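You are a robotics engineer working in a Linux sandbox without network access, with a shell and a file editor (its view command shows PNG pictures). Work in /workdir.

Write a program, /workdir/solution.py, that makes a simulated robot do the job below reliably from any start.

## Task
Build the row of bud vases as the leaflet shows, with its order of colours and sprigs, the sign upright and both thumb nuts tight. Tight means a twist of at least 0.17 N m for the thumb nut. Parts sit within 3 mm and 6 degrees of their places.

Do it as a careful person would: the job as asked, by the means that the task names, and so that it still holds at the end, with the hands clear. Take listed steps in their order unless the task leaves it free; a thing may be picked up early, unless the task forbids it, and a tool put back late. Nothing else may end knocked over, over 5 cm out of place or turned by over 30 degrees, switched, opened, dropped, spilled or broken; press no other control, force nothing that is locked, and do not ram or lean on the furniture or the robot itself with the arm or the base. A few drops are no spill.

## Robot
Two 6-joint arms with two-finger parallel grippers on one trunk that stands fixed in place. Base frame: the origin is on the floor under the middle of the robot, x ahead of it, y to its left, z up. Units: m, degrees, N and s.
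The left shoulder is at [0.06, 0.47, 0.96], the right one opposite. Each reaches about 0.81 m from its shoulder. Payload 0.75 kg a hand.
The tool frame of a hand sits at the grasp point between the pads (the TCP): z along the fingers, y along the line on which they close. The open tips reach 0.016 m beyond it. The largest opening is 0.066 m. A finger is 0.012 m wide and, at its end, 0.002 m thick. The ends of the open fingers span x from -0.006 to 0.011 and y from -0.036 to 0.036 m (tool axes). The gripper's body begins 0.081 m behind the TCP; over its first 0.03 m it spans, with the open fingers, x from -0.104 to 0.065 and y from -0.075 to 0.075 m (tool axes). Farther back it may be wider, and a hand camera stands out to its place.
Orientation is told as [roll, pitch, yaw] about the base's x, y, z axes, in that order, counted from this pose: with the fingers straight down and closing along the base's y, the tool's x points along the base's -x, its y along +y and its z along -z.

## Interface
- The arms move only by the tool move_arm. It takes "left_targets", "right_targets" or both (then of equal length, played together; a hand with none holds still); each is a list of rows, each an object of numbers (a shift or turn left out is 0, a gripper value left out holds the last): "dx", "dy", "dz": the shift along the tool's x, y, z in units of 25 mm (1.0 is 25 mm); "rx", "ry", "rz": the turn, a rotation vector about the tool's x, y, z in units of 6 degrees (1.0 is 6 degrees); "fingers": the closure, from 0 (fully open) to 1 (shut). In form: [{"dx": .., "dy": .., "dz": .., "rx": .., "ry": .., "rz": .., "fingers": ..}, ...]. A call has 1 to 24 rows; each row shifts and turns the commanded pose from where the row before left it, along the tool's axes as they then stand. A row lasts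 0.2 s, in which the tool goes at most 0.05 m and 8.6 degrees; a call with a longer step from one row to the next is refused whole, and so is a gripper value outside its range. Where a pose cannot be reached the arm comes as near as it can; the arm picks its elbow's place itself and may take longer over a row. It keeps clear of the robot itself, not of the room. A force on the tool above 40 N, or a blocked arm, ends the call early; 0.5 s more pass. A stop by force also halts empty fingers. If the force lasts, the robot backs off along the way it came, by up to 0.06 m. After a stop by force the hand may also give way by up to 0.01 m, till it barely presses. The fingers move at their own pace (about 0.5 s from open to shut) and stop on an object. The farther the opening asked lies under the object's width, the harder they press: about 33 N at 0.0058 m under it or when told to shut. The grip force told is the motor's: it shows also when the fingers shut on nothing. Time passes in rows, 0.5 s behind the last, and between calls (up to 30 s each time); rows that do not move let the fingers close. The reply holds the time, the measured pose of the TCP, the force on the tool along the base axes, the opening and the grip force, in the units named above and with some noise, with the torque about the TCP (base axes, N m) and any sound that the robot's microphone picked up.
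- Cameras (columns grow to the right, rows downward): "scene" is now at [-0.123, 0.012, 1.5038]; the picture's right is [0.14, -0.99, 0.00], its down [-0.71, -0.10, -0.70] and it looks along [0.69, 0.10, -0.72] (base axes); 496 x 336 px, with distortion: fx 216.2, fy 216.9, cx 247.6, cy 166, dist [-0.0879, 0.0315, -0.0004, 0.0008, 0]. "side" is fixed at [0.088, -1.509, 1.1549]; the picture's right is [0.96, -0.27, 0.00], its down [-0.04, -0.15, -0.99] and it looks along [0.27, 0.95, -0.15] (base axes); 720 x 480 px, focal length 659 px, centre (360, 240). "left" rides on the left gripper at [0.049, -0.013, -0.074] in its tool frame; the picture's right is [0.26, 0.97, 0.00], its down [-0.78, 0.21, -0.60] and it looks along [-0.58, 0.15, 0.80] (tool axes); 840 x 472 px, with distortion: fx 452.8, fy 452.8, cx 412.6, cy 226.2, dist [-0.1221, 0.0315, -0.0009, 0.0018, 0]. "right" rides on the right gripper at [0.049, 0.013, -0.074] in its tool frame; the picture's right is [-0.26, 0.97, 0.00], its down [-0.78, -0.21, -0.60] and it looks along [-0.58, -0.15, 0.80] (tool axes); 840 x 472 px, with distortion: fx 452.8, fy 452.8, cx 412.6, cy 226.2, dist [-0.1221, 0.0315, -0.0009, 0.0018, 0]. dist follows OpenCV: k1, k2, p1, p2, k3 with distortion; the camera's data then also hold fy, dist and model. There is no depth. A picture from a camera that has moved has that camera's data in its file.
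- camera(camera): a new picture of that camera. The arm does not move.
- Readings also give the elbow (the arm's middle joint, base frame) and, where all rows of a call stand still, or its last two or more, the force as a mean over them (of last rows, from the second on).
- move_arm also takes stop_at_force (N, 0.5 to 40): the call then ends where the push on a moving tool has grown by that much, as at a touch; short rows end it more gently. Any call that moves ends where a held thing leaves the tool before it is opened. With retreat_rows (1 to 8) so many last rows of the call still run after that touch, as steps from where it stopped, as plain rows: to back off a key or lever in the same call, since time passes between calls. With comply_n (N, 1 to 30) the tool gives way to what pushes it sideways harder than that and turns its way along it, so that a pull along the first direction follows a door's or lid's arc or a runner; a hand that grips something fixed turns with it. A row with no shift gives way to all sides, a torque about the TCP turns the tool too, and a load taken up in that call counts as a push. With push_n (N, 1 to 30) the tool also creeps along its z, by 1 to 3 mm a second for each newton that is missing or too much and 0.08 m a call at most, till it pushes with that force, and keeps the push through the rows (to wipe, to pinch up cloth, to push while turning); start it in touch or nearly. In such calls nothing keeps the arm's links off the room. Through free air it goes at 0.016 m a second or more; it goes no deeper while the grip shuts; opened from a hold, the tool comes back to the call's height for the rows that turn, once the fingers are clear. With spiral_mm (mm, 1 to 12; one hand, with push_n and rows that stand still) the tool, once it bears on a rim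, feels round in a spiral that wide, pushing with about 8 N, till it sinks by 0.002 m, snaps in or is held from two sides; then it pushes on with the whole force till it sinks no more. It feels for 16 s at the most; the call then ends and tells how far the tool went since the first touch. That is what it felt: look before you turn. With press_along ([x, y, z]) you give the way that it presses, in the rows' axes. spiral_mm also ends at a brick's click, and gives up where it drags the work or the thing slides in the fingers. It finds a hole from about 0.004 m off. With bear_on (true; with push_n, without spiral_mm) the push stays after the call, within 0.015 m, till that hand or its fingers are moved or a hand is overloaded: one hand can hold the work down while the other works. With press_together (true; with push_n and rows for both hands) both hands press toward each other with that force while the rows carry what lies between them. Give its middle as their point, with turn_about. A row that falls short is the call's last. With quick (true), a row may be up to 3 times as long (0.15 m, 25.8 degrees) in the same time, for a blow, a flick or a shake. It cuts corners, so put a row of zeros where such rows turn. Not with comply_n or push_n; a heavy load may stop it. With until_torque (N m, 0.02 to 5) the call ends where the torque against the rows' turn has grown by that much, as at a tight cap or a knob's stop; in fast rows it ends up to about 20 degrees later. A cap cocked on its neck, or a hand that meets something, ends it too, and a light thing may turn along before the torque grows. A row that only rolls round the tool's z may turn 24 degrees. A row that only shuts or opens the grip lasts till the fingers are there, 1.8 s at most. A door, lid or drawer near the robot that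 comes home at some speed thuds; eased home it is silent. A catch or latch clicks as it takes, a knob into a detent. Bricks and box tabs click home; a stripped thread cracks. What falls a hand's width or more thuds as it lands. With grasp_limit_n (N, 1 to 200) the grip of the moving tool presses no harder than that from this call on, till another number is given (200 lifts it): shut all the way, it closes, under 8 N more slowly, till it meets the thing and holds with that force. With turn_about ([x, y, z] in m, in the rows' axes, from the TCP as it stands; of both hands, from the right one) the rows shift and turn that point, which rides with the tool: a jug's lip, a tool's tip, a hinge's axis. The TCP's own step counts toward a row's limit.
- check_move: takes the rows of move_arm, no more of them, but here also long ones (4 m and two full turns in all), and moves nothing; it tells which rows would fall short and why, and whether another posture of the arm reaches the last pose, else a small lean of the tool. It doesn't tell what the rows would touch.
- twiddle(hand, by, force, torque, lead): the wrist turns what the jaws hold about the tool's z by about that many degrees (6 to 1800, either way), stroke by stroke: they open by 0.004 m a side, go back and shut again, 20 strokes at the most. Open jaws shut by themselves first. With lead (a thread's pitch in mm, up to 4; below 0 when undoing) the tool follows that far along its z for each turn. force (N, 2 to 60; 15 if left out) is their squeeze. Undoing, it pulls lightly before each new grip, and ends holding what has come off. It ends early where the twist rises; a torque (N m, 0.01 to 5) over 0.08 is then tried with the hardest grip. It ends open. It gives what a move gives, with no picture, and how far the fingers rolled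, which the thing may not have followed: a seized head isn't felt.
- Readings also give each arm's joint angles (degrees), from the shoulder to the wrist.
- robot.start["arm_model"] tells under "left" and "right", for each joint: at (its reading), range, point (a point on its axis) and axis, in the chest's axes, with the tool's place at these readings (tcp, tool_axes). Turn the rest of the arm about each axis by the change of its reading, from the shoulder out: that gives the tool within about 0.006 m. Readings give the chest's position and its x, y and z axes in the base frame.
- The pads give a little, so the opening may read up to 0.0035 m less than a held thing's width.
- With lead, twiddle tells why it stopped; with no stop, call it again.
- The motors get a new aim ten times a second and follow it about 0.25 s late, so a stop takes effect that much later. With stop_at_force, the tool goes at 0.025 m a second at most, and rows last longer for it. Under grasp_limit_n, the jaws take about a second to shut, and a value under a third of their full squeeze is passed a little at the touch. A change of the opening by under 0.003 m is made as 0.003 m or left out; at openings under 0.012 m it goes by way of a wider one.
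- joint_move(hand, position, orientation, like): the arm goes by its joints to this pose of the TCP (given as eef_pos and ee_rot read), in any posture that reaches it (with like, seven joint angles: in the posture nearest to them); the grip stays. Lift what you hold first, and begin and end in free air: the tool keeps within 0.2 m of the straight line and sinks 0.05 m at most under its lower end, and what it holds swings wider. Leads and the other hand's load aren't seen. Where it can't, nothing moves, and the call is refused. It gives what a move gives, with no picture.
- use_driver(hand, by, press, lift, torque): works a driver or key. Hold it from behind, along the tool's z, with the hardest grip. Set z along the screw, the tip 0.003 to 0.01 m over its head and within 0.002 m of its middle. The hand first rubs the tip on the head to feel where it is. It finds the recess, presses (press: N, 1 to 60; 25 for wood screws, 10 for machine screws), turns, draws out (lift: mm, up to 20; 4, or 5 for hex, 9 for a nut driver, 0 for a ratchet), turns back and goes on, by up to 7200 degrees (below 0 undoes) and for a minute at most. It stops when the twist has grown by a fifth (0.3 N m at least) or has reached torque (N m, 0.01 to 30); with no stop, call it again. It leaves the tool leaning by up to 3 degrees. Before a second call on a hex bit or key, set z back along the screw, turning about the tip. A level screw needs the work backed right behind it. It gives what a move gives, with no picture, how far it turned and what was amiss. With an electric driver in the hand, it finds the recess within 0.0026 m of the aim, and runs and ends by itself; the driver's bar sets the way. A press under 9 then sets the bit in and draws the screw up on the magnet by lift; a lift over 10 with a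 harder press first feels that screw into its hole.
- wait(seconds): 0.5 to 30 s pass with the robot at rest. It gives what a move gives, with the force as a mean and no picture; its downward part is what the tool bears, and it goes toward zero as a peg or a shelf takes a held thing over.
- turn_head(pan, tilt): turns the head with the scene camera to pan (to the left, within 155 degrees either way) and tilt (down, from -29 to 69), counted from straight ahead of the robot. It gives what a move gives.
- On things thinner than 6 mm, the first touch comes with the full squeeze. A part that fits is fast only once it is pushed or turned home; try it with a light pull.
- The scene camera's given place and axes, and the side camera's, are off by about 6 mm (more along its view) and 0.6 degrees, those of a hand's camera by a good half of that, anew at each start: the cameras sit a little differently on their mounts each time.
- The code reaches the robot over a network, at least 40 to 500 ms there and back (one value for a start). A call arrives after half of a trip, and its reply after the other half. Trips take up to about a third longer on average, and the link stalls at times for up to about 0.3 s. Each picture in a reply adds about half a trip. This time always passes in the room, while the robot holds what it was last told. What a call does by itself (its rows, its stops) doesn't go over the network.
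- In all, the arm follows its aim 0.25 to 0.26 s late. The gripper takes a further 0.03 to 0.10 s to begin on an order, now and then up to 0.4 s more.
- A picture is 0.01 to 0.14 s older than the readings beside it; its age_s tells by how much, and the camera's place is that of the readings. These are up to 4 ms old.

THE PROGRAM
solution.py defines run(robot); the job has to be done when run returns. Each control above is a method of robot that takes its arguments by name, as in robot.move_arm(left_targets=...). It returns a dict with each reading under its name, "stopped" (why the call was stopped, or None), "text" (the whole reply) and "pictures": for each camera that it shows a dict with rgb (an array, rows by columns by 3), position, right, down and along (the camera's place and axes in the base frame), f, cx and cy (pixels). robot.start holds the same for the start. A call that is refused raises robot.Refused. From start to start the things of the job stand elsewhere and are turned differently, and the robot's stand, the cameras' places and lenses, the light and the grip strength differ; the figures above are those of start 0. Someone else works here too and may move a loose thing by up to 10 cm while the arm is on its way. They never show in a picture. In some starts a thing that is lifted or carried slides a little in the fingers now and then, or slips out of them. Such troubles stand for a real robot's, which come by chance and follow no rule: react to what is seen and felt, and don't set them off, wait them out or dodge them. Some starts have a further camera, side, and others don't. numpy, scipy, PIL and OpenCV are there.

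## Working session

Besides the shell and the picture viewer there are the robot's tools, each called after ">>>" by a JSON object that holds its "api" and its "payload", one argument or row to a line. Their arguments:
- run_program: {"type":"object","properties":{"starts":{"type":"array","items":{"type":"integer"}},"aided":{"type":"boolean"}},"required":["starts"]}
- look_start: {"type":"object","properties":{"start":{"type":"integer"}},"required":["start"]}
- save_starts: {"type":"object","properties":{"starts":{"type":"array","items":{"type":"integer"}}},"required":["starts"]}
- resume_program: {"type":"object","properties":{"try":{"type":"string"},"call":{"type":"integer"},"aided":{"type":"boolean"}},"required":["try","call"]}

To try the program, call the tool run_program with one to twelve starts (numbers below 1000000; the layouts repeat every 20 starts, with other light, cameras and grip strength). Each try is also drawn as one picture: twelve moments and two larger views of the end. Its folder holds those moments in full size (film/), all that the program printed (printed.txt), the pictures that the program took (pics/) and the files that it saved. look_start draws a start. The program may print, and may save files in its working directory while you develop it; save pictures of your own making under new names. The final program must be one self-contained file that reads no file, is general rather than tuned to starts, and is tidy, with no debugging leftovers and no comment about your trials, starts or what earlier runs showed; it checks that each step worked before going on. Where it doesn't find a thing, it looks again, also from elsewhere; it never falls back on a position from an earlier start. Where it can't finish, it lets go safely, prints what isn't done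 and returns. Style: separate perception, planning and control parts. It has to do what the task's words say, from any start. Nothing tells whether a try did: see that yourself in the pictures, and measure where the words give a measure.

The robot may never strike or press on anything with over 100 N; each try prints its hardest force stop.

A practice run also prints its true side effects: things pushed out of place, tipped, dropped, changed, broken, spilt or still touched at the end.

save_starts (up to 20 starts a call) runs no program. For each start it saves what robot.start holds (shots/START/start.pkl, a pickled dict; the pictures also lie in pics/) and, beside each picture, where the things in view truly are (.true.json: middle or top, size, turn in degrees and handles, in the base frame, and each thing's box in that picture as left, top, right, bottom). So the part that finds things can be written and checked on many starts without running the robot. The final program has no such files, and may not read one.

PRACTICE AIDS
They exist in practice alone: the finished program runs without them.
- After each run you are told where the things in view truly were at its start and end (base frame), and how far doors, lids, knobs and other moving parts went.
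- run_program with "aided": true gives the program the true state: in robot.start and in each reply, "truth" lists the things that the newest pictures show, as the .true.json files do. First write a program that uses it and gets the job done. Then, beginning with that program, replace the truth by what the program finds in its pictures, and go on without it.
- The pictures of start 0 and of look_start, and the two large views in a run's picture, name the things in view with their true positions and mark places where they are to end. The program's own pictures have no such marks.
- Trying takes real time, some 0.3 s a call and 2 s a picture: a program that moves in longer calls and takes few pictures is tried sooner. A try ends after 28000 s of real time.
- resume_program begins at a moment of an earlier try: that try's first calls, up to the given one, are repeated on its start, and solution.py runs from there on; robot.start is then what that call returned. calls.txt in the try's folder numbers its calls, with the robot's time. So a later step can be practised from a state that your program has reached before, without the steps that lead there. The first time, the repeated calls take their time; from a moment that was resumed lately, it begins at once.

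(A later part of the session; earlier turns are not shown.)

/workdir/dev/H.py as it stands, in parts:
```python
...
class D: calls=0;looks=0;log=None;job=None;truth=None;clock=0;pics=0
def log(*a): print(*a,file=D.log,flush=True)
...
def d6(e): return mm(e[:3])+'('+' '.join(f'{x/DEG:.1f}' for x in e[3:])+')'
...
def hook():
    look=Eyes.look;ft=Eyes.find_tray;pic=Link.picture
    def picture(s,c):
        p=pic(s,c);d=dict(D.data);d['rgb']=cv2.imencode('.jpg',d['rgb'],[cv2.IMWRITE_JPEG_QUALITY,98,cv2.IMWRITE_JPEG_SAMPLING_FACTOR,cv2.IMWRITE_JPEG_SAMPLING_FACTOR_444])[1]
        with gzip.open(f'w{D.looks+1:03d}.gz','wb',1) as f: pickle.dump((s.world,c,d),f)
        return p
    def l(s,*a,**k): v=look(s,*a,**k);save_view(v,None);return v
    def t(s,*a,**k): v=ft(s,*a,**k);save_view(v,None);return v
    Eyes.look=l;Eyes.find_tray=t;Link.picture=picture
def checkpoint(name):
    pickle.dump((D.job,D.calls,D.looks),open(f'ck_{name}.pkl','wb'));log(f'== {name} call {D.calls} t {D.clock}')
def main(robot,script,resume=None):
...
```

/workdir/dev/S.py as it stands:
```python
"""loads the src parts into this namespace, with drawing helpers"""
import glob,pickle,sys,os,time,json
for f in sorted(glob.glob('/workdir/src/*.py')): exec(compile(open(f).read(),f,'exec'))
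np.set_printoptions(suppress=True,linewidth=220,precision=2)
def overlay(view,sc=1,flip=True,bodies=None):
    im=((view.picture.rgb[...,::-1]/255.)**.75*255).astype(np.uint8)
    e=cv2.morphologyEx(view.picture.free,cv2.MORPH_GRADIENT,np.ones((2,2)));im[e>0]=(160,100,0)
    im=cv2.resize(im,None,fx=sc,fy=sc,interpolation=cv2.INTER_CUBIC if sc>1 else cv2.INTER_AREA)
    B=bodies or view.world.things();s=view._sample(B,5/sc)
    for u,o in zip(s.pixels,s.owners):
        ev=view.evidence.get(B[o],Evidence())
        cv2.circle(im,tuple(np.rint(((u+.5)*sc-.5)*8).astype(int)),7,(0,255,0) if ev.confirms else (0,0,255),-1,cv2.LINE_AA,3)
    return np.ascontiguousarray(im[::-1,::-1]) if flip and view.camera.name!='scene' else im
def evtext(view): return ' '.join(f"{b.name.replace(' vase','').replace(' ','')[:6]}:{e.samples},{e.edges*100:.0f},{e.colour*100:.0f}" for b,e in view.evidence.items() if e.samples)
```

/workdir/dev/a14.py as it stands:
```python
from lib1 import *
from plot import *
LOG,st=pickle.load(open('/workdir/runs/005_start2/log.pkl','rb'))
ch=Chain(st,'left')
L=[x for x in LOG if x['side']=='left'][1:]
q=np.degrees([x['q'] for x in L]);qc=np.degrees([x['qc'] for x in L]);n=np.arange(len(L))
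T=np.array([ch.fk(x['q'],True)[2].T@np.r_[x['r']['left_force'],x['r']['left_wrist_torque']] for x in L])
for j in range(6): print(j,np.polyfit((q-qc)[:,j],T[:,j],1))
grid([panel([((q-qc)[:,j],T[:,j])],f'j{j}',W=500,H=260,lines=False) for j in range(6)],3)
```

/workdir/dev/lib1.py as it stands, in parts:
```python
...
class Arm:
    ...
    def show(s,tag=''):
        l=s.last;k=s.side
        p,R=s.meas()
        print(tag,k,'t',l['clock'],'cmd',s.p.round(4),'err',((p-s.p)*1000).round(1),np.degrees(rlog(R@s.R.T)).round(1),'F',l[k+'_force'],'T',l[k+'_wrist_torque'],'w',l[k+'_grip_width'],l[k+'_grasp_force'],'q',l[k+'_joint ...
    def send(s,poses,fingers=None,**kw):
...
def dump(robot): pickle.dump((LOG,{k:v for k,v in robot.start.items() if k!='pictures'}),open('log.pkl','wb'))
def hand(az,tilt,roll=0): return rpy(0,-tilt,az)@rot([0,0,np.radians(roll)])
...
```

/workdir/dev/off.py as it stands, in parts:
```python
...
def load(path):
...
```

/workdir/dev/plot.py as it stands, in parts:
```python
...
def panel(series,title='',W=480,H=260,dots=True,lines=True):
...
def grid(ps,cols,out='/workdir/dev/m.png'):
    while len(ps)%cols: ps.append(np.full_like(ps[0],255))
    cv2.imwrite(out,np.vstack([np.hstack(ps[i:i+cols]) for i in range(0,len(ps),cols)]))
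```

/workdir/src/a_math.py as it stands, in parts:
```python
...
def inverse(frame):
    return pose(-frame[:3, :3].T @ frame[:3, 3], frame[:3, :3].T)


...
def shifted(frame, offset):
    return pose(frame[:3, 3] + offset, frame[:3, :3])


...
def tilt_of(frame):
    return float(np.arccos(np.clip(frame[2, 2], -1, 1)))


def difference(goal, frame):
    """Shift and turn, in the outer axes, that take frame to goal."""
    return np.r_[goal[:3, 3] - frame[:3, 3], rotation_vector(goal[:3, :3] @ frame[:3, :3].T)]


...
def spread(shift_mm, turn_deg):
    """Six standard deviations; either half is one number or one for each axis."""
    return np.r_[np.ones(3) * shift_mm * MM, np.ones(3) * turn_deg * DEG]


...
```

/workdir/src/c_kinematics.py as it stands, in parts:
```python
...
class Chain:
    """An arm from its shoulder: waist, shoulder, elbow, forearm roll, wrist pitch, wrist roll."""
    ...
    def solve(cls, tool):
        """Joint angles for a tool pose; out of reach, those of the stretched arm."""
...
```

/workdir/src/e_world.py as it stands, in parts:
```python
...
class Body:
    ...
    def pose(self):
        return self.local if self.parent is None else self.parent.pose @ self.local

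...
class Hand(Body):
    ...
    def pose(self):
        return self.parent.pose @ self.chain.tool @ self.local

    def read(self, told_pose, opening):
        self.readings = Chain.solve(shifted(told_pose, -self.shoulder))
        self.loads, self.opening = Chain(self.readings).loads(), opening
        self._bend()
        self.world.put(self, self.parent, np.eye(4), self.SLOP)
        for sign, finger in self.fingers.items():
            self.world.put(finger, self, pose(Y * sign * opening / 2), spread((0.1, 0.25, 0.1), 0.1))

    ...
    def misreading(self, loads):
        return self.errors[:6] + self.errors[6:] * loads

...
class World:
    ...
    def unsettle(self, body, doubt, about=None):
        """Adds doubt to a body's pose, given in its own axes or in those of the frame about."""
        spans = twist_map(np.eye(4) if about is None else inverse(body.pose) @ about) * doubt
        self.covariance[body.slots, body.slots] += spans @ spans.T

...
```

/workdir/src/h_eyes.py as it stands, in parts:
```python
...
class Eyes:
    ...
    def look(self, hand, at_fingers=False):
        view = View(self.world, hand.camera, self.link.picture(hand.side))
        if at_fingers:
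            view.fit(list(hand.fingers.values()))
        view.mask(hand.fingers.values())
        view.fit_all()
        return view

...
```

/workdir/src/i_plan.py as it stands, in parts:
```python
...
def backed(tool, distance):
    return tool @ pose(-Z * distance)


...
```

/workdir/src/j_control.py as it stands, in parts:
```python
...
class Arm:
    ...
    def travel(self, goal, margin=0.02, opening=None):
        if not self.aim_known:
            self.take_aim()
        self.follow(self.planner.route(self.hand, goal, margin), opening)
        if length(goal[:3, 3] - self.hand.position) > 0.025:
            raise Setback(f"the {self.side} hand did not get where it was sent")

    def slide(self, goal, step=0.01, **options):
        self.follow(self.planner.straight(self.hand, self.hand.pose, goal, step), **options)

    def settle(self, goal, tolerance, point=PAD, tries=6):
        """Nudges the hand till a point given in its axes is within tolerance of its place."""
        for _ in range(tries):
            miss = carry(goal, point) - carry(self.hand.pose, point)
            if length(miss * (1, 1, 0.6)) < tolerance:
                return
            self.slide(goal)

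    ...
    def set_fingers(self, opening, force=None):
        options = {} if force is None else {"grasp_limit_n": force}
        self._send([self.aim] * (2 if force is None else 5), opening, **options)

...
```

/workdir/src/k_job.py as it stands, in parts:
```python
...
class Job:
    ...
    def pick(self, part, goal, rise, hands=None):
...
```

View /workdir/dev/m.png

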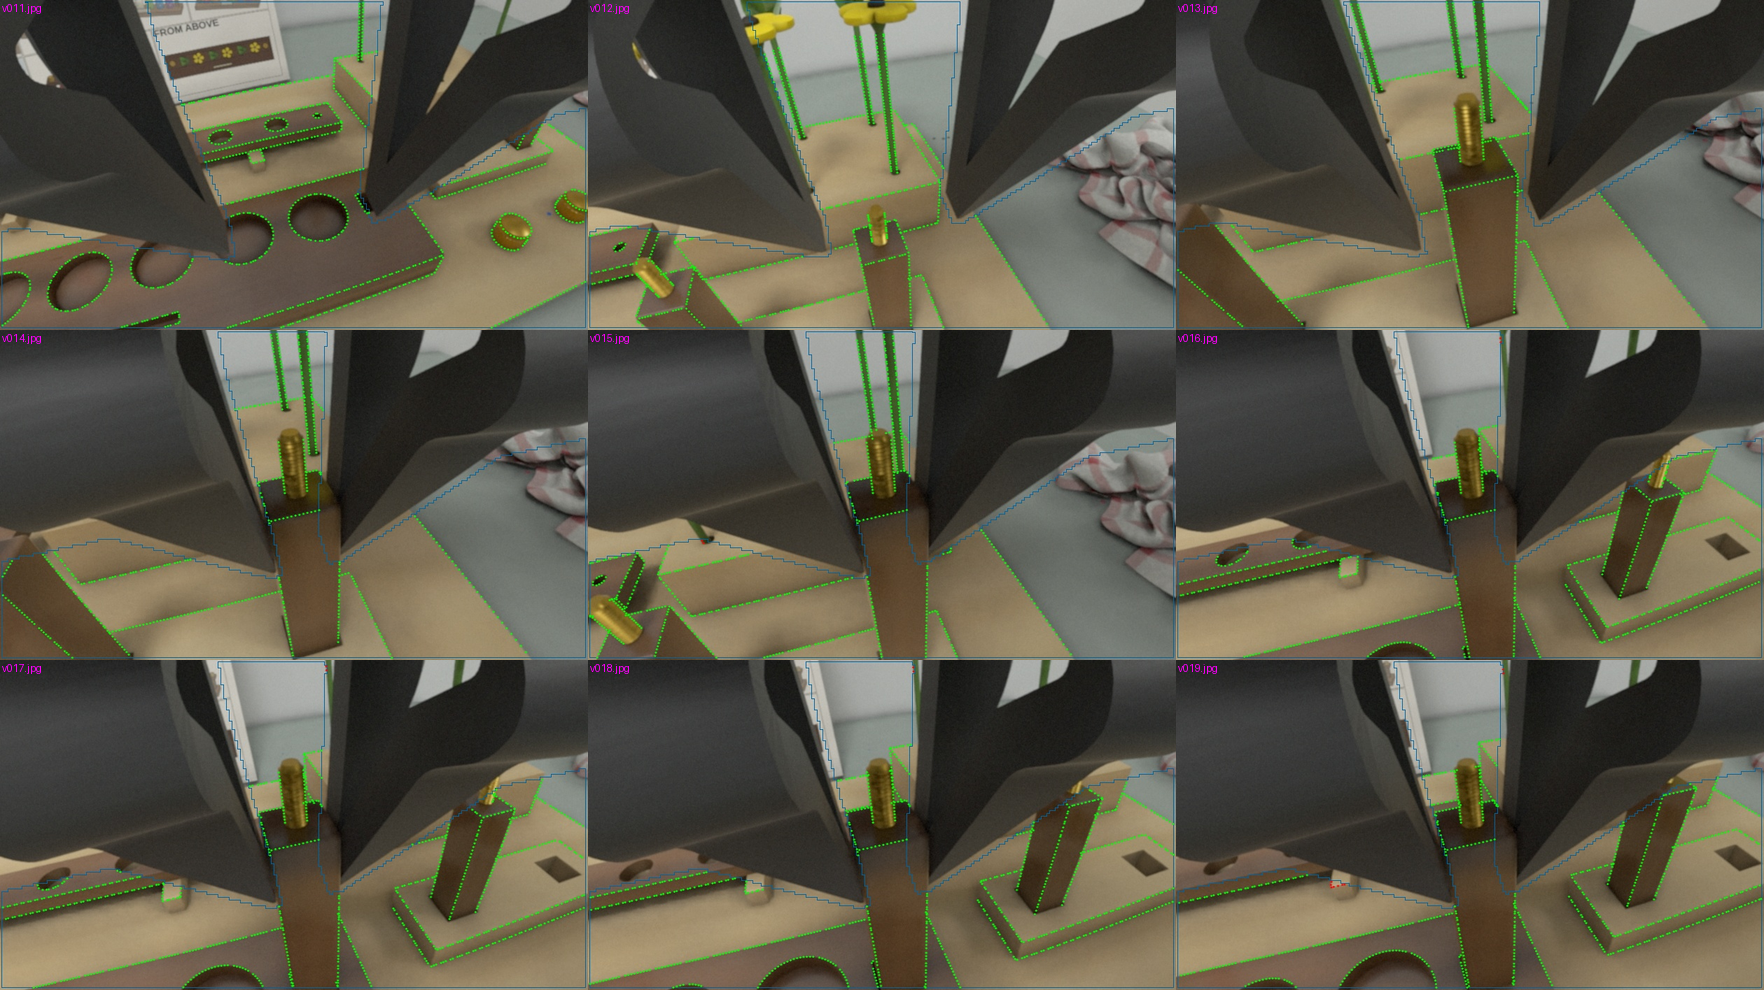

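```bash
cd /workdir; python3 - <<'E'
s=open('dev/H.py').read()
s=s.replace("    Eyes.look=l;","""    fo=Arm.follow
    def follow(s,path,*a,**k):
        q0=s.angles;tr=s.trim.copy();a0=s.aim
        try: return fo(s,path,*a,**k)
        finally:
            cmd=lambda a:Chain.solve(shifted(a,-s.hand.shoulder))+s.hand.misreading(s.hand.loads)
            pickle.dump(dict(side=s.side,call=D.calls,q0=q0,path=np.array(path),q=s.angles,c0=cmd(a0),c=cmd(s.aim),senses=s.senses,trim=tr,push=k.get('push'),loads=s.hand.loads),D.moves);D.moves.flush()
    Arm.follow=follow;D.moves=open('moves.pkl','wb')
    Eyes.look=l;""")
open('dev/H.py','w').write(s)
E
cat > solution.py <<'E'
import sys; sys.path.insert(0,'/workdir/dev')
from H import *
def place(j,p,parent,xyz,depth,rise,forces,hands=None):
    w=j.world;goal=lambda:parent.at(*xyz)
    arm,g=j.pick(p,goal(),rise,hands);h=arm.hand;log(p.name,'width',h.opening,j.link.readings[h.side+'_grasp_force'],'inhand',d6(difference(p.local,inverse(g.tool))),'tilt',180-tilt_of(h.pose)/DEG)
    T=lambda up:shifted(goal()@g.turn,Z*up*MM)@inverse(p.local)
    def rep(t): log(t,d6(difference(p.pose,goal()@g.turn)),j.link.readings[h.side+'_force'])
    arm.travel(T(14));j.eyes.look(h);rep('looked')
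    arm.settle(T(4),.001,p.local[:3,3]);rep('settled')
    for d in np.linspace(4,depth,3): arm.slide(T(-d),.002,push=0*Z);rep(f'down {d}')
    for f in forces: arm.slide(T(-depth),.002,push=-f*Z);rep(f'push {f}')
    w.unsettle(p,spread(1,1),h.pose@pose(PAD));j.eyes.look(h);rep('looked')
    arm.slide(h.pose,push=0*Z)
    arm.set_fingers(HANDLING[p.kind].opening*MM)
    w.put(p,parent,inverse(parent.pose)@p.pose,spread((1,1,2),(1,1,2)))
    arm.slide(backed(h.pose,.05));j.eyes.look(h);rep('released')
def script(j):
    w=j.world
    place(j,w.posts[1],w.base,(ROW_X,SOCKET_YS[1],24),18,.03,(4,8,14,20))
    place(j,w.posts[0],w.tray,(-205,-20,0),4,.03,(2,))
    place(j,w.posts[0],w.base,(ROW_X,SOCKET_YS[0],24),18,.03,(4,8,14,20));checkpoint('posts')
    for v,y in zip(w.vases,SEAT_YS): place(j,v,w.base,(ROW_X,y,24),10,.03,(3,))
    checkpoint('vases')
    place(j,w.sign,w.base,(SLOT_X,0,24),8,.02,(3,6,10));checkpoint('sign')
def run(robot): main(robot,script,('006','survey'))
E
tail -3 runs/006_start1/calls.txt; sed -n 34,36p runs/006_start1/calls.txt | cut -c1-200
```

```text
60 141.2 s camera
61 143.4 s move_arm
62 143.8 s camera
34 100.2 s move_arm
35 100.6 s camera
36 106.5 s move_arm
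```

>>> {"api": "resume_program", "payload": {
  "try": "006_start1",
  "call": 35
}}

```text
start 1: the program ran to its end; ended at 554 s after 245 calls; force stops 0; side effects: none; picture: runs/007_start1/film.png
truly, at the start (base frame, m): vase stand base middle [0.457, 0.022, 0.761], turned -90.0 degrees; square post middle [0.492, -0.243, 0.799], turned -90.0 degrees; square post middle [0.492, -0.323, 0.799], turned -90.0 degrees; red bud vase middle [0.582, 0.277, 0.796], turned -90.0 degrees; money plant sprig middle [0.656, -0.235, 0.835], turned -90.0 degrees; orange bud vase middle [0.497, 0.277, 0.796], turned -40.0 degrees; yellow silk flower middle [0.58, -0.231, 0.824], turned -90.0 degrees; white bud vase middle [0.582, 0.342, 0.796], turned 10.0 degrees; money plant sprig middle [0.656, -0.295, 0.835], turned -90.0 degrees; green bud vase middle [0.497, 0.407, 0.796], turned 60.0 degrees; yellow silk flower middle [0.58, -0.291, 0.824], turned -90.0 degrees; blue bud vase middle [0.582, 0.407, 0.796], turned 110.0 degrees; money plant sprig middle [0.656, -0.355, 0.835], turned -90.0 degrees; purple bud vase middle [0.497, 0.342, 0.796], turned 160.0 degrees; yellow silk flower middle [0.58, -0.351, 0.824], turned -90.0 degrees; neck rail middle [0.587, 0.022, 0.768], turned -90.0 degrees
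truly, at the end (base frame, m): vase stand base middle [0.457, 0.021, 0.761], turned -90.0 degrees; square post middle [0.419, 0.244, 0.758], turned -91.0 degrees; square post middle [0.469, -0.156, 0.805], turned -90.0 degrees; red bud vase middle [0.469, 0.156, 0.811], turned -134.0 degrees; money plant sprig middle [0.656, -0.235, 0.835], turned -90.0 degrees; orange bud vase middle [0.47, 0.102, 0.811], turned -60.0 degrees; yellow silk flower middle [0.58, -0.231, 0.824], turned -90.0 degrees; white bud vase middle [0.469, 0.048, 0.811], turned -21.0 degrees; money plant sprig middle [0.656, -0.295, 0.835], turned -90.0 degrees; green bud vase middle [0.469, -0.006, 0.811], turned 64.0 degrees; yellow silk flower middle [0.58, -0.291, 0.824], turned -90.0 degrees; blue bud vase middle [0.47, -0.06, 0.811], turned 19.0 degrees; money plant sprig middle [0.656, -0.355, 0.835], turned -90.0 degrees; purple bud vase middle [0.469, -0.114, 0.811], turned -171.0 degrees; yellow silk flower middle [0.58, -0.351, 0.824], turned -90.0 degrees; neck rail middle [0.587, 0.022, 0.768], turned -90.0 degrees
", line 55, in main
    script(D.job)
    ~~~~~~^^^^^^^
  File "solution.py", line 24, in script
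    place(j,w.sign,w.base,(SLOT_X,0,24),8,.02,(3,6,10));checkpoint('sign')
    ~~~~~^^^^^^^^^^^^^^^^^^^^^^^^^^^^^^^^^^^^^^^^^^^^^^
  File "solution.py", line 5, in place
    arm,g=j.pick(p,goal(),rise,hands);h=arm.hand;log(p.name,'width',h.opening,j.link.readings[h.side+'_grasp_force'],'inhand',d6(difference(p.local,inverse(g.tool))),'tilt',180-tilt_of(h.pose)/DEG)
          ~~~~~~^^^^^^^^^^^^^^^^^^^^^
  File "/workdir/src/k_job.py", line 48, in pick
    raise Setback("no grip")
S.Setback: no grip
```

```bash
cd /workdir; ls runs; grep -v '^  v[0-9]* #[0-9]* . $' runs/007*/log.txt
```

```text
002_start0
003_start0
003_start5
004_start1
004_start5
004_start8
005_start2
006_start1
007_start1
  v14 #44 r post:132,76,67
  v15 #46 r post:142,78,70
post width 0.0168 27.9 inhand (0.2 0.2 -0.0)(-0.6 1.4 -1.0) tilt 15.068841652757214
  v16 #48 r post:142,77,66
looked (0.4 0.6 13.7)(0.1 0.1 0.3) [2.1, 1.0, 3.6]
settled (0.4 -0.4 4.0)(0.0 -0.0 -0.5) [-6.8, -6.5, 0.5]
down 4.0 (-0.1 0.4 -2.3)(0.1 -0.3 0.2) [1.3, 2.6, 4.1]
down 11.0 (-1.0 0.5 -9.7)(0.0 -0.2 0.1) [-3.2, -3.1, 2.7]
down 18.0 (-0.9 0.3 -17.6)(-0.2 -0.0 0.2) [-3.4, -3.1, 2.9]
push 4 (-0.9 0.4 -18.6)(-0.1 -0.0 0.3) [0.1, 0.1, 5.8]
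push 8 (-0.9 0.3 -18.7)(-0.2 0.1 0.2) [-6.7, -4.8, 8.9]
push 14 (-1.0 0.1 -18.8)(-0.0 0.1 0.1) [7.8, 5.7, 5.9]
push 20 (-1.0 -0.2 -18.8)(-0.0 0.1 0.1) [4.6, 5.0, 10.1]
  v17 #59 r post:133,75,48
looked (-1.5 0.9 -18.2)(0.8 0.5 -0.1) [4.6, 5.0, 10.1]
released (0.4 2.0 -17.7)(1.4 -0.3 0.6) [6.9, 5.3, -3.4]
  v21 #72 r post:129,78,50
  v22 #74 r post:139,76,51
post width 0.0168 27.5 inhand (0.3 0.0 0.5)(-0.4 0.9 -0.9) tilt 14.533791955587901
  v23 #77 r post:139,79,68
looked (-0.8 -0.4 14.8)(-0.4 -0.0 0.5) [1.7, 1.3, 2.9]
settled (-0.4 0.2 3.8)(-0.0 0.1 0.1) [7.6, 9.3, -3.7]
down 4.0 (-1.8 -2.0 -6.0)(-0.3 0.1 0.2) [0.8, 2.0, 3.2]
down 4.0 (-1.5 -1.6 -5.6)(-0.5 0.2 0.1) [-6.5, -9.4, 1.1]
down 4.0 (-0.3 -0.8 -6.0)(-0.1 -0.0 -0.0) [8.8, 11.0, -5.0]
push 2 (-0.7 -1.5 -5.7)(-0.2 0.1 0.1) [2.3, 3.8, -3.4]
  v24 #88 r post:143,81,63
looked (-1.8 -2.2 -5.6)(-0.7 0.4 0.1) [2.3, 3.8, -3.4]
released (-1.1 -1.1 -8.0)(-0.2 0.2 -0.7) [7.5, 9.9, -3.8]
  v28 #105 l post:124,82,64
  v29 #107 l post:125,82,78
post width 0.0168 28.1 inhand (1.8 -0.9 -0.6)(0.9 1.4 -0.2) tilt 15.194490113888406
  v30 #110 l post:125,81,72
looked (-1.5 0.8 12.7)(0.1 0.1 -0.4) [0.3, -1.2, 3.3]
settled (0.7 -0.1 3.4)(-0.1 -0.1 0.5) [-5.6, 4.6, 1.6]
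down 4.0 (1.9 -0.4 -0.3)(-0.1 -0.4 0.1) [-0.1, -1.1, 7.3]
down 11.0 (5.8 -1.7 -0.3)(-0.4 -1.2 -0.1) [-3.6, 2.4, 15.2]
down 18.0 (11.0 -2.4 -0.9)(-1.0 -2.1 0.3) [-2.4, 1.4, 17.5]
push 4 (11.3 -2.5 -0.9)(-0.9 -2.0 -0.4) [-7.2, 5.1, 20.3]
push 8 (11.2 -2.6 -1.9)(-1.0 -2.0 -0.0) [-1.9, 2.1, 22.9]
push 14 (9.3 -2.4 -5.0)(-0.9 -1.8 0.1) [1.6, -1.3, 25.0]
push 20 (4.9 -0.7 -11.9)(-0.3 -0.8 0.1) [-0.9, 2.0, 24.2]
  v31 #120 l post:135,62,55
looked (5.3 -2.7 -12.0)(-1.9 -0.9 0.2) [-0.9, 2.0, 24.2]
  v32 #124 l post:125,18,75
released (4.2 -4.1 -11.7)(-2.2 -0.6 0.0) [8.3, -5.8, -3.6]
== posts call 124 t 267.4
  v35 #131 l red:97,83,85
  v36 #133 l red:96,86,89
red vase width 0.017 16.9 inhand (-0.2 -0.7 -0.7)(0.3 -0.6 -0.4) tilt 25.732412651741953
  v37 #135 l red:95,82,88
looked (0.9 0.7 14.6)(-0.0 -0.1 -0.3) [1.4, -0.7, 2.8]
settled (-0.6 0.3 3.1)(0.2 0.1 -0.2) [8.2, -3.9, -4.4]
down 4.0 (-1.1 -0.3 -4.9)(0.1 0.3 -0.2) [2.7, -0.8, 4.1]
down 7.0 (-0.6 -0.3 -8.0)(0.1 0.2 -0.1) [2.3, -0.6, 3.5]
down 10.0 (0.2 -1.4 -8.0)(-0.1 0.0 -0.3) [0.1, 0.7, 6.3]
push 3 (0.7 -1.9 -8.1)(-0.2 -0.2 -0.2) [3.0, -0.1, 10.2]
  v38 #143 l post:114,32,80 red:98,84,84
looked (0.6 -1.4 -8.1)(0.2 0.2 -0.3) [3.0, -0.1, 10.2]
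released (0.5 -1.7 -8.5)(-0.4 -0.1 -0.6) [9.6, -5.7, -2.7]
  v40 #149 l post:137,21,32
  v41 #152 l post:89,23,13
  v42 #158 l post:86,22,14 orang:116,76,90
  v43 #160 l post:145,15,19 orang:113,78,90
orange vase width 0.0175 16.4 inhand (2.4 -0.7 -0.2)(0.4 0.6 -0.0) tilt 15.896208088354797
  v44 #162 l orang:112,82,87
looked (-1.1 1.5 17.6)(-0.1 -0.0 -0.4) [1.9, -2.0, 4.0]
settled (-0.1 0.8 3.8)(0.1 0.2 -0.2) [0.8, -0.3, 1.8]
down 4.0 (0.3 0.7 -5.2)(0.2 0.2 0.4) [0.3, 0.2, 1.6]
down 7.0 (-0.9 -0.8 -7.7)(-0.1 0.3 0.0) [1.0, -1.7, 2.7]
down 10.0 (1.2 -2.4 -8.2)(-0.4 -0.2 -0.1) [4.8, -4.7, 7.0]
push 3 (0.1 0.3 -9.0)(0.1 0.0 -0.1) [5.7, -4.3, 9.0]
  v45 #168 l orang:114,81,84
looked (0.6 -0.4 -8.8)(0.1 -0.2 -0.2) [5.7, -4.3, 9.0]
released (0.2 0.1 -7.6)(0.2 -0.2 -0.2) [10.7, -9.1, -2.1]
  v49 #184 l white:97,85,78
  v50 #186 l white:96,85,80
white vase width 0.0167 17.2 inhand (-0.0 0.8 -0.5)(-0.5 0.1 0.6) tilt 25.151883109252736
  v51 #189 l white:96,84,82
looked (-0.1 -1.4 13.8)(-0.1 -0.3 -0.1) [0.8, -0.4, 3.5]
settled (0.1 -0.1 3.5)(-0.0 0.0 -0.1) [-6.7, 8.1, 0.7]
down 4.0 (0.6 -0.2 -0.3)(-0.1 -0.2 0.1) [-2.8, 2.5, 6.1]
down 7.0 (1.5 -2.0 -1.5)(-0.5 -0.4 -0.0) [0.1, -0.4, 3.8]
down 10.0 (0.7 -2.0 -7.7)(-0.3 -0.4 -0.3) [-6.6, 8.0, 4.9]
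push 3 (0.7 -1.6 -7.7)(-0.3 -0.1 0.0) [-4.4, 3.9, 6.6]
  v52 #197 l white:96,84,78
looked (0.4 -1.2 -7.7)(-0.0 0.2 -0.0) [-4.4, 3.9, 6.6]
released (0.1 -0.8 -8.2)(-0.6 -0.7 0.0) [9.6, -9.7, -1.5]
  v54 #204 l post:25,18,50
  v56 #210 l green:100,83,82
  v57 #212 l post:36,33,3 green:100,82,83
green vase width 0.0172 17.1 inhand (0.7 -0.5 0.2)(0.1 -0.3 -0.4) tilt 25.085665508340696
  v58 #215 l green:99,81,81
looked (-2.0 0.4 12.7)(-0.4 -0.3 -0.1) [1.0, -1.4, 2.9]
settled (0.9 -0.3 2.7)(-0.1 -0.2 0.1) [11.8, -15.5, -2.2]
down 4.0 (0.0 1.1 -5.1)(0.1 -0.0 0.0) [-8.4, 10.3, 1.9]
down 7.0 (0.8 0.5 -7.1)(0.2 0.0 -0.0) [-11.0, 13.6, -0.1]
down 10.0 (2.8 -2.6 -7.6)(-0.4 -0.6 -0.2) [7.2, -8.2, 5.9]
push 3 (1.2 -1.4 -8.3)(-0.1 -0.4 -0.2) [-0.2, 1.7, 7.4]
  v59 #226 l post:39,70,29 green:100,83,79
looked (1.0 -1.9 -8.1)(-0.3 0.0 -0.3) [-0.2, 1.7, 7.4]
released (-0.1 -1.5 -8.8)(-0.2 0.3 -0.1) [11.5, -12.5, -2.5]
  v63 #241 l blue:97,80,86
  v64 #243 l blue:97,82,90
blue vase width 0.0175 16.1 inhand (0.7 0.9 -0.8)(-0.4 -0.2 0.7) tilt 34.870338332310325
  v65 #246 l blue:98,82,67
looked (-1.5 -0.2 12.1)(-0.5 0.1 0.0) [1.7, -3.9, 3.6]
settled (-0.4 0.1 3.8)(0.1 -0.0 -0.2) [1.1, -1.9, -6.6]
down 4.0 (0.8 -0.7 -3.7)(-0.0 -0.1 -0.3) [1.7, -2.6, 3.4]
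down 7.0 (1.1 -1.3 -4.1)(-0.2 -0.2 -0.2) [1.4, -1.4, 3.7]
down 10.0 (1.6 -1.8 -7.9)(-0.2 -0.3 -0.3) [-0.9, 0.0, 4.3]
push 3 (0.6 -0.2 -7.9)(-0.1 -0.0 -0.4) [1.8, -3.3, -2.6]
  v66 #253 l post:58,73,25 blue:97,82,58
looked (1.1 -0.6 -8.2)(-0.4 0.1 -0.4) [1.8, -3.3, -2.6]
released (0.3 -1.6 -7.7)(-0.8 -0.2 -0.4) [10.7, -14.4, -0.9]
  v68 #260 l post:84,28,2
  v69 #263 l base:100,52,15 post:71,19,4
  v70 #265 l base:116,51,25 red:12,9,50 orang:16,38,50 white:12,30,50 purpl:97,82,66
  v71 #267 l post:21,40,9 purpl:97,82,68
purple vase width 0.0167 17.1 inhand (-0.3 -0.4 -1.2)(0.1 0.1 -0.5) tilt 45.60996773001662
  v72 #270 l purpl:98,81,65
looked (1.4 -2.0 11.4)(-0.5 0.2 0.5) [0.8, -2.9, 2.5]
settled (0.3 -0.7 4.1)(-0.3 0.1 0.3) [1.1, -3.1, 3.8]
down 4.0 (0.1 -0.3 -1.3)(-0.3 0.2 0.4) [-0.8, 0.3, 4.0]
down 7.0 (-0.0 -0.7 -5.1)(-0.3 0.2 0.3) [-9.9, 12.6, 2.6]
down 10.0 (1.2 -2.3 -5.2)(-0.7 -0.2 0.4) [2.1, -3.9, 5.4]
push 3 (0.6 -1.3 -5.5)(-0.5 0.1 0.2) [-8.6, 10.2, 5.3]
  v73 #276 l post:67,82,8 purpl:98,81,57
looked (1.1 -1.7 -5.6)(-0.6 0.0 0.2) [-8.6, 10.2, 5.3]
  v74 #280 l post:102,74,29
released (-1.6 0.3 -8.0)(-0.3 0.6 0.0) [11.4, -15.0, -3.0]
== vases call 280 t 553.5
Traceback (most recent call last):
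  File "/workdir/dev/H.py", line 55, in main
    script(D.job)
    ~~~~~~^^^^^^^
  File "solution.py", line 24, in script
    place(j,w.sign,w.base,(SLOT_X,0,24),8,.02,(3,6,10));checkpoint('sign')
    ~~~~~^^^^^^^^^^^^^^^^^^^^^^^^^^^^^^^^^^^^^^^^^^^^^^
  File "solution.py", line 5, in place
    arm,g=j.pick(p,goal(),rise,hands);h=arm.hand;log(p.name,'width',h.opening,j.link.readings[h.side+'_grasp_force'],'inhand',d6(difference(p.local,inverse(g.tool))),'tilt',180-tilt_of(h.pose)/DEG)
          ~~~~~~^^^^^^^^^^^^^^^^^^^^^
  File "/workdir/src/k_job.py", line 48, in pick
    raise Setback("no grip")
S.Setback: no grip

end call 280 t 553.5
```

```bash
cd /workdir/dev; cat > m1.py <<'E'
from S import *
from plot import *
def moves(*pats):
    M=[]
    for p in pats:
      for f in sorted(glob.glob(f'/workdir/runs/{p}*/moves.pkl')):
        f=open(f,'rb')
        try:
            while 1: M.append(pickle.load(f))
        except EOFError: pass
    return M
if __name__=='__main__':
  M=[m for m in moves(*sys.argv[1:]) if m['push'] is None]
  g=np.array([m['path'][-1]-m['q0'] for m in M])/DEG;e=np.array([m['q']-m['path'][-1] for m in M])/DEG;o=np.array([m['q']-m['c']-Arm.SAG*m['loads'] for m in M])/DEG
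  pull=np.array([m['c']+Arm.SAG*m['loads']-m['q0'] for m in M])/DEG;mv=np.array([m['q']-m['q0'] for m in M])/DEG
  sm=np.array([len(m['path'])==1 for m in M]);ps=[]
  for j in(0,1,2,4):
    ps+=[panel([(np.clip(g[k,j],-1.5,1.5),e[k,j]) for k in(~sm,sm)],f'j{j} err vs wanted',lines=False,W=560,H=240),panel([(np.clip(mv[k,j],-1.5,1.5),o[k,j]) for k in(~sm,sm)],f'offset vs moved',lines=False,W=560,H=240),panel([(pull[sm,j],mv[sm,j])],'moved vs pull',lines=False,W=560,H=240)]
  grid(ps,3);print(e[sm].std(0),e[~sm].std(0),sm.sum(),len(sm))
E
python3 m1.py 007
```

```text
[0.08 0.14 0.29 0.17 0.27 0.27] [0.15 0.23 0.39 0.26 0.27 0.36] 45 103
```

View /workdir/dev/m.png

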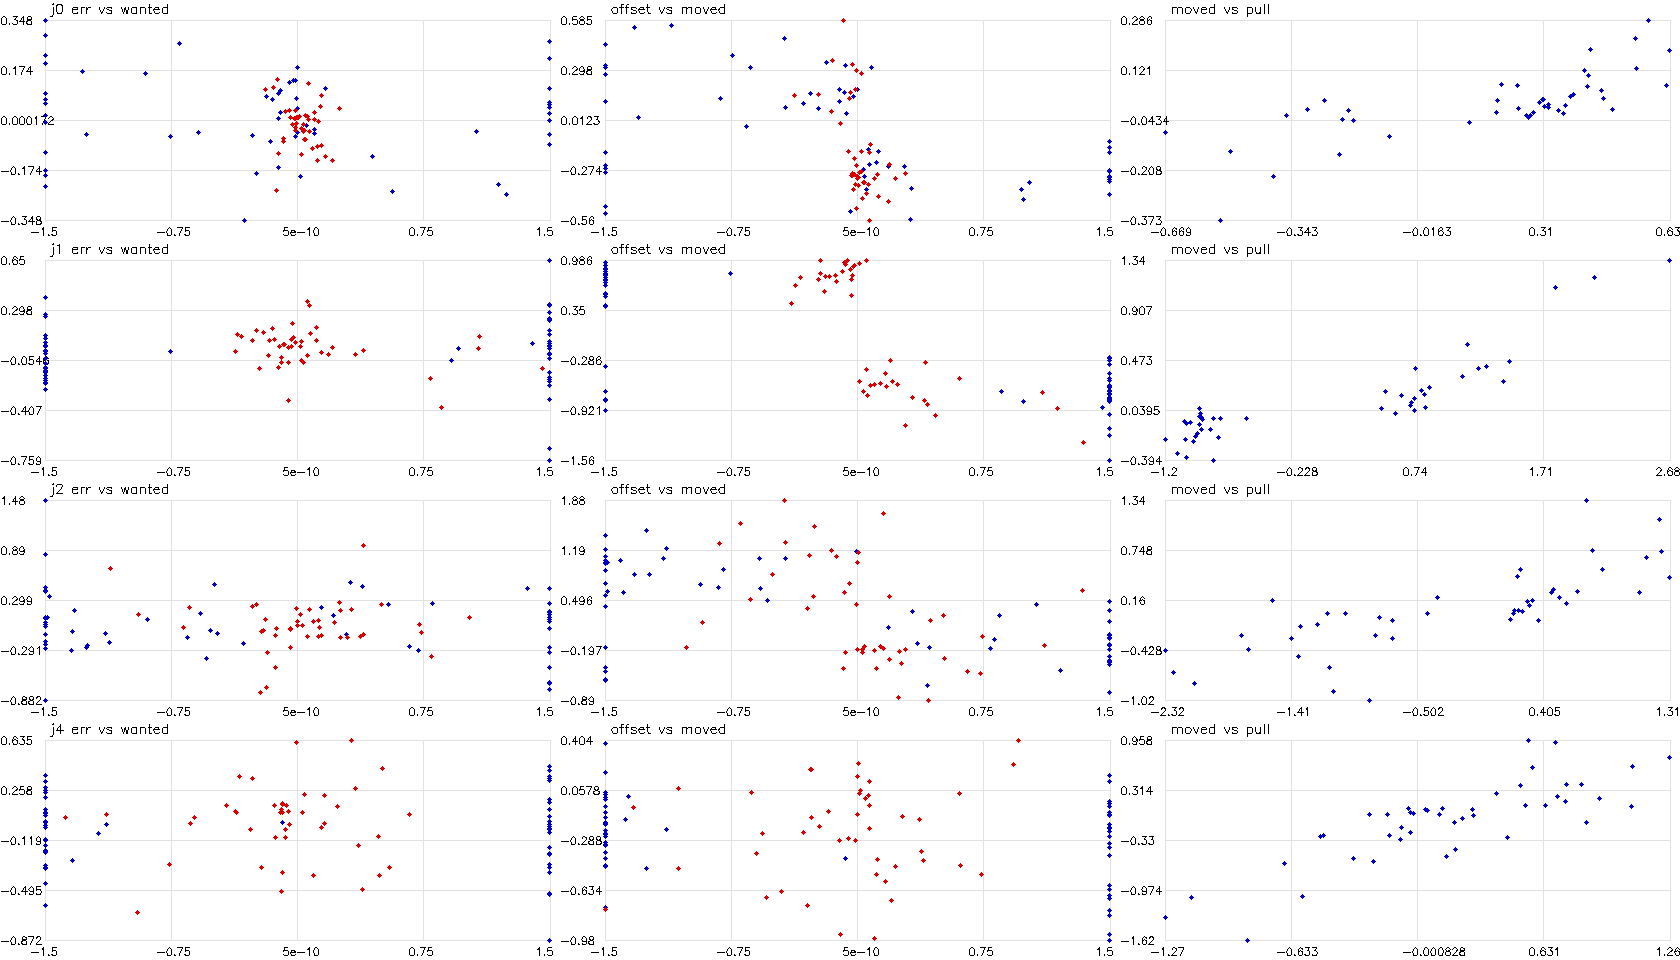

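```bash
cd /workdir/dev; head -7 a14.py > a16.py; cat >> a16.py <<'E'
k=n<95
grid([panel([(n[k],(q-qc)[k,j]),(n[k],T[k,j]*sc)],f'j{j} q-qc (blue), torque*{sc} (red)',W=1500,H=270) for j,sc in((4,.2),(2,.2),(3,.5))],1)
e=(q-qc);print(np.corrcoef(np.diff(e[k],axis=0).T).round(2))
E
python3 a16.py; python3 - <<'E'
from m1 import *
M=[m for m in moves('007') if m['push'] is None and len(m['path'])<=3]
e=np.array([m['q']-m['path'][-1] for m in M])/DEG;print(np.corrcoef(e.T))
E
```

```text
[[ 1.    0.04 -0.01 -0.38  0.14  0.33]
 [ 0.04  1.   -0.4  -0.17  0.44  0.08]
 [-0.01 -0.4   1.    0.1  -0.33 -0.05]
 [-0.38 -0.17  0.1   1.   -0.17 -0.82]
 [ 0.14  0.44 -0.33 -0.17  1.    0.22]
 [ 0.33  0.08 -0.05 -0.82  0.22  1.  ]]
[[ 1.    0.14 -0.11 -0.2   0.15  0.29]
 [ 0.14  1.   -0.41  0.2   0.04  0.02]
 [-0.11 -0.41  1.   -0.25 -0.59  0.01]
 [-0.2   0.2  -0.25  1.   -0.08 -0.66]
 [ 0.15  0.04 -0.59 -0.08  1.    0.09]
 [ 0.29  0.02  0.01 -0.66  0.09  1.  ]]
```

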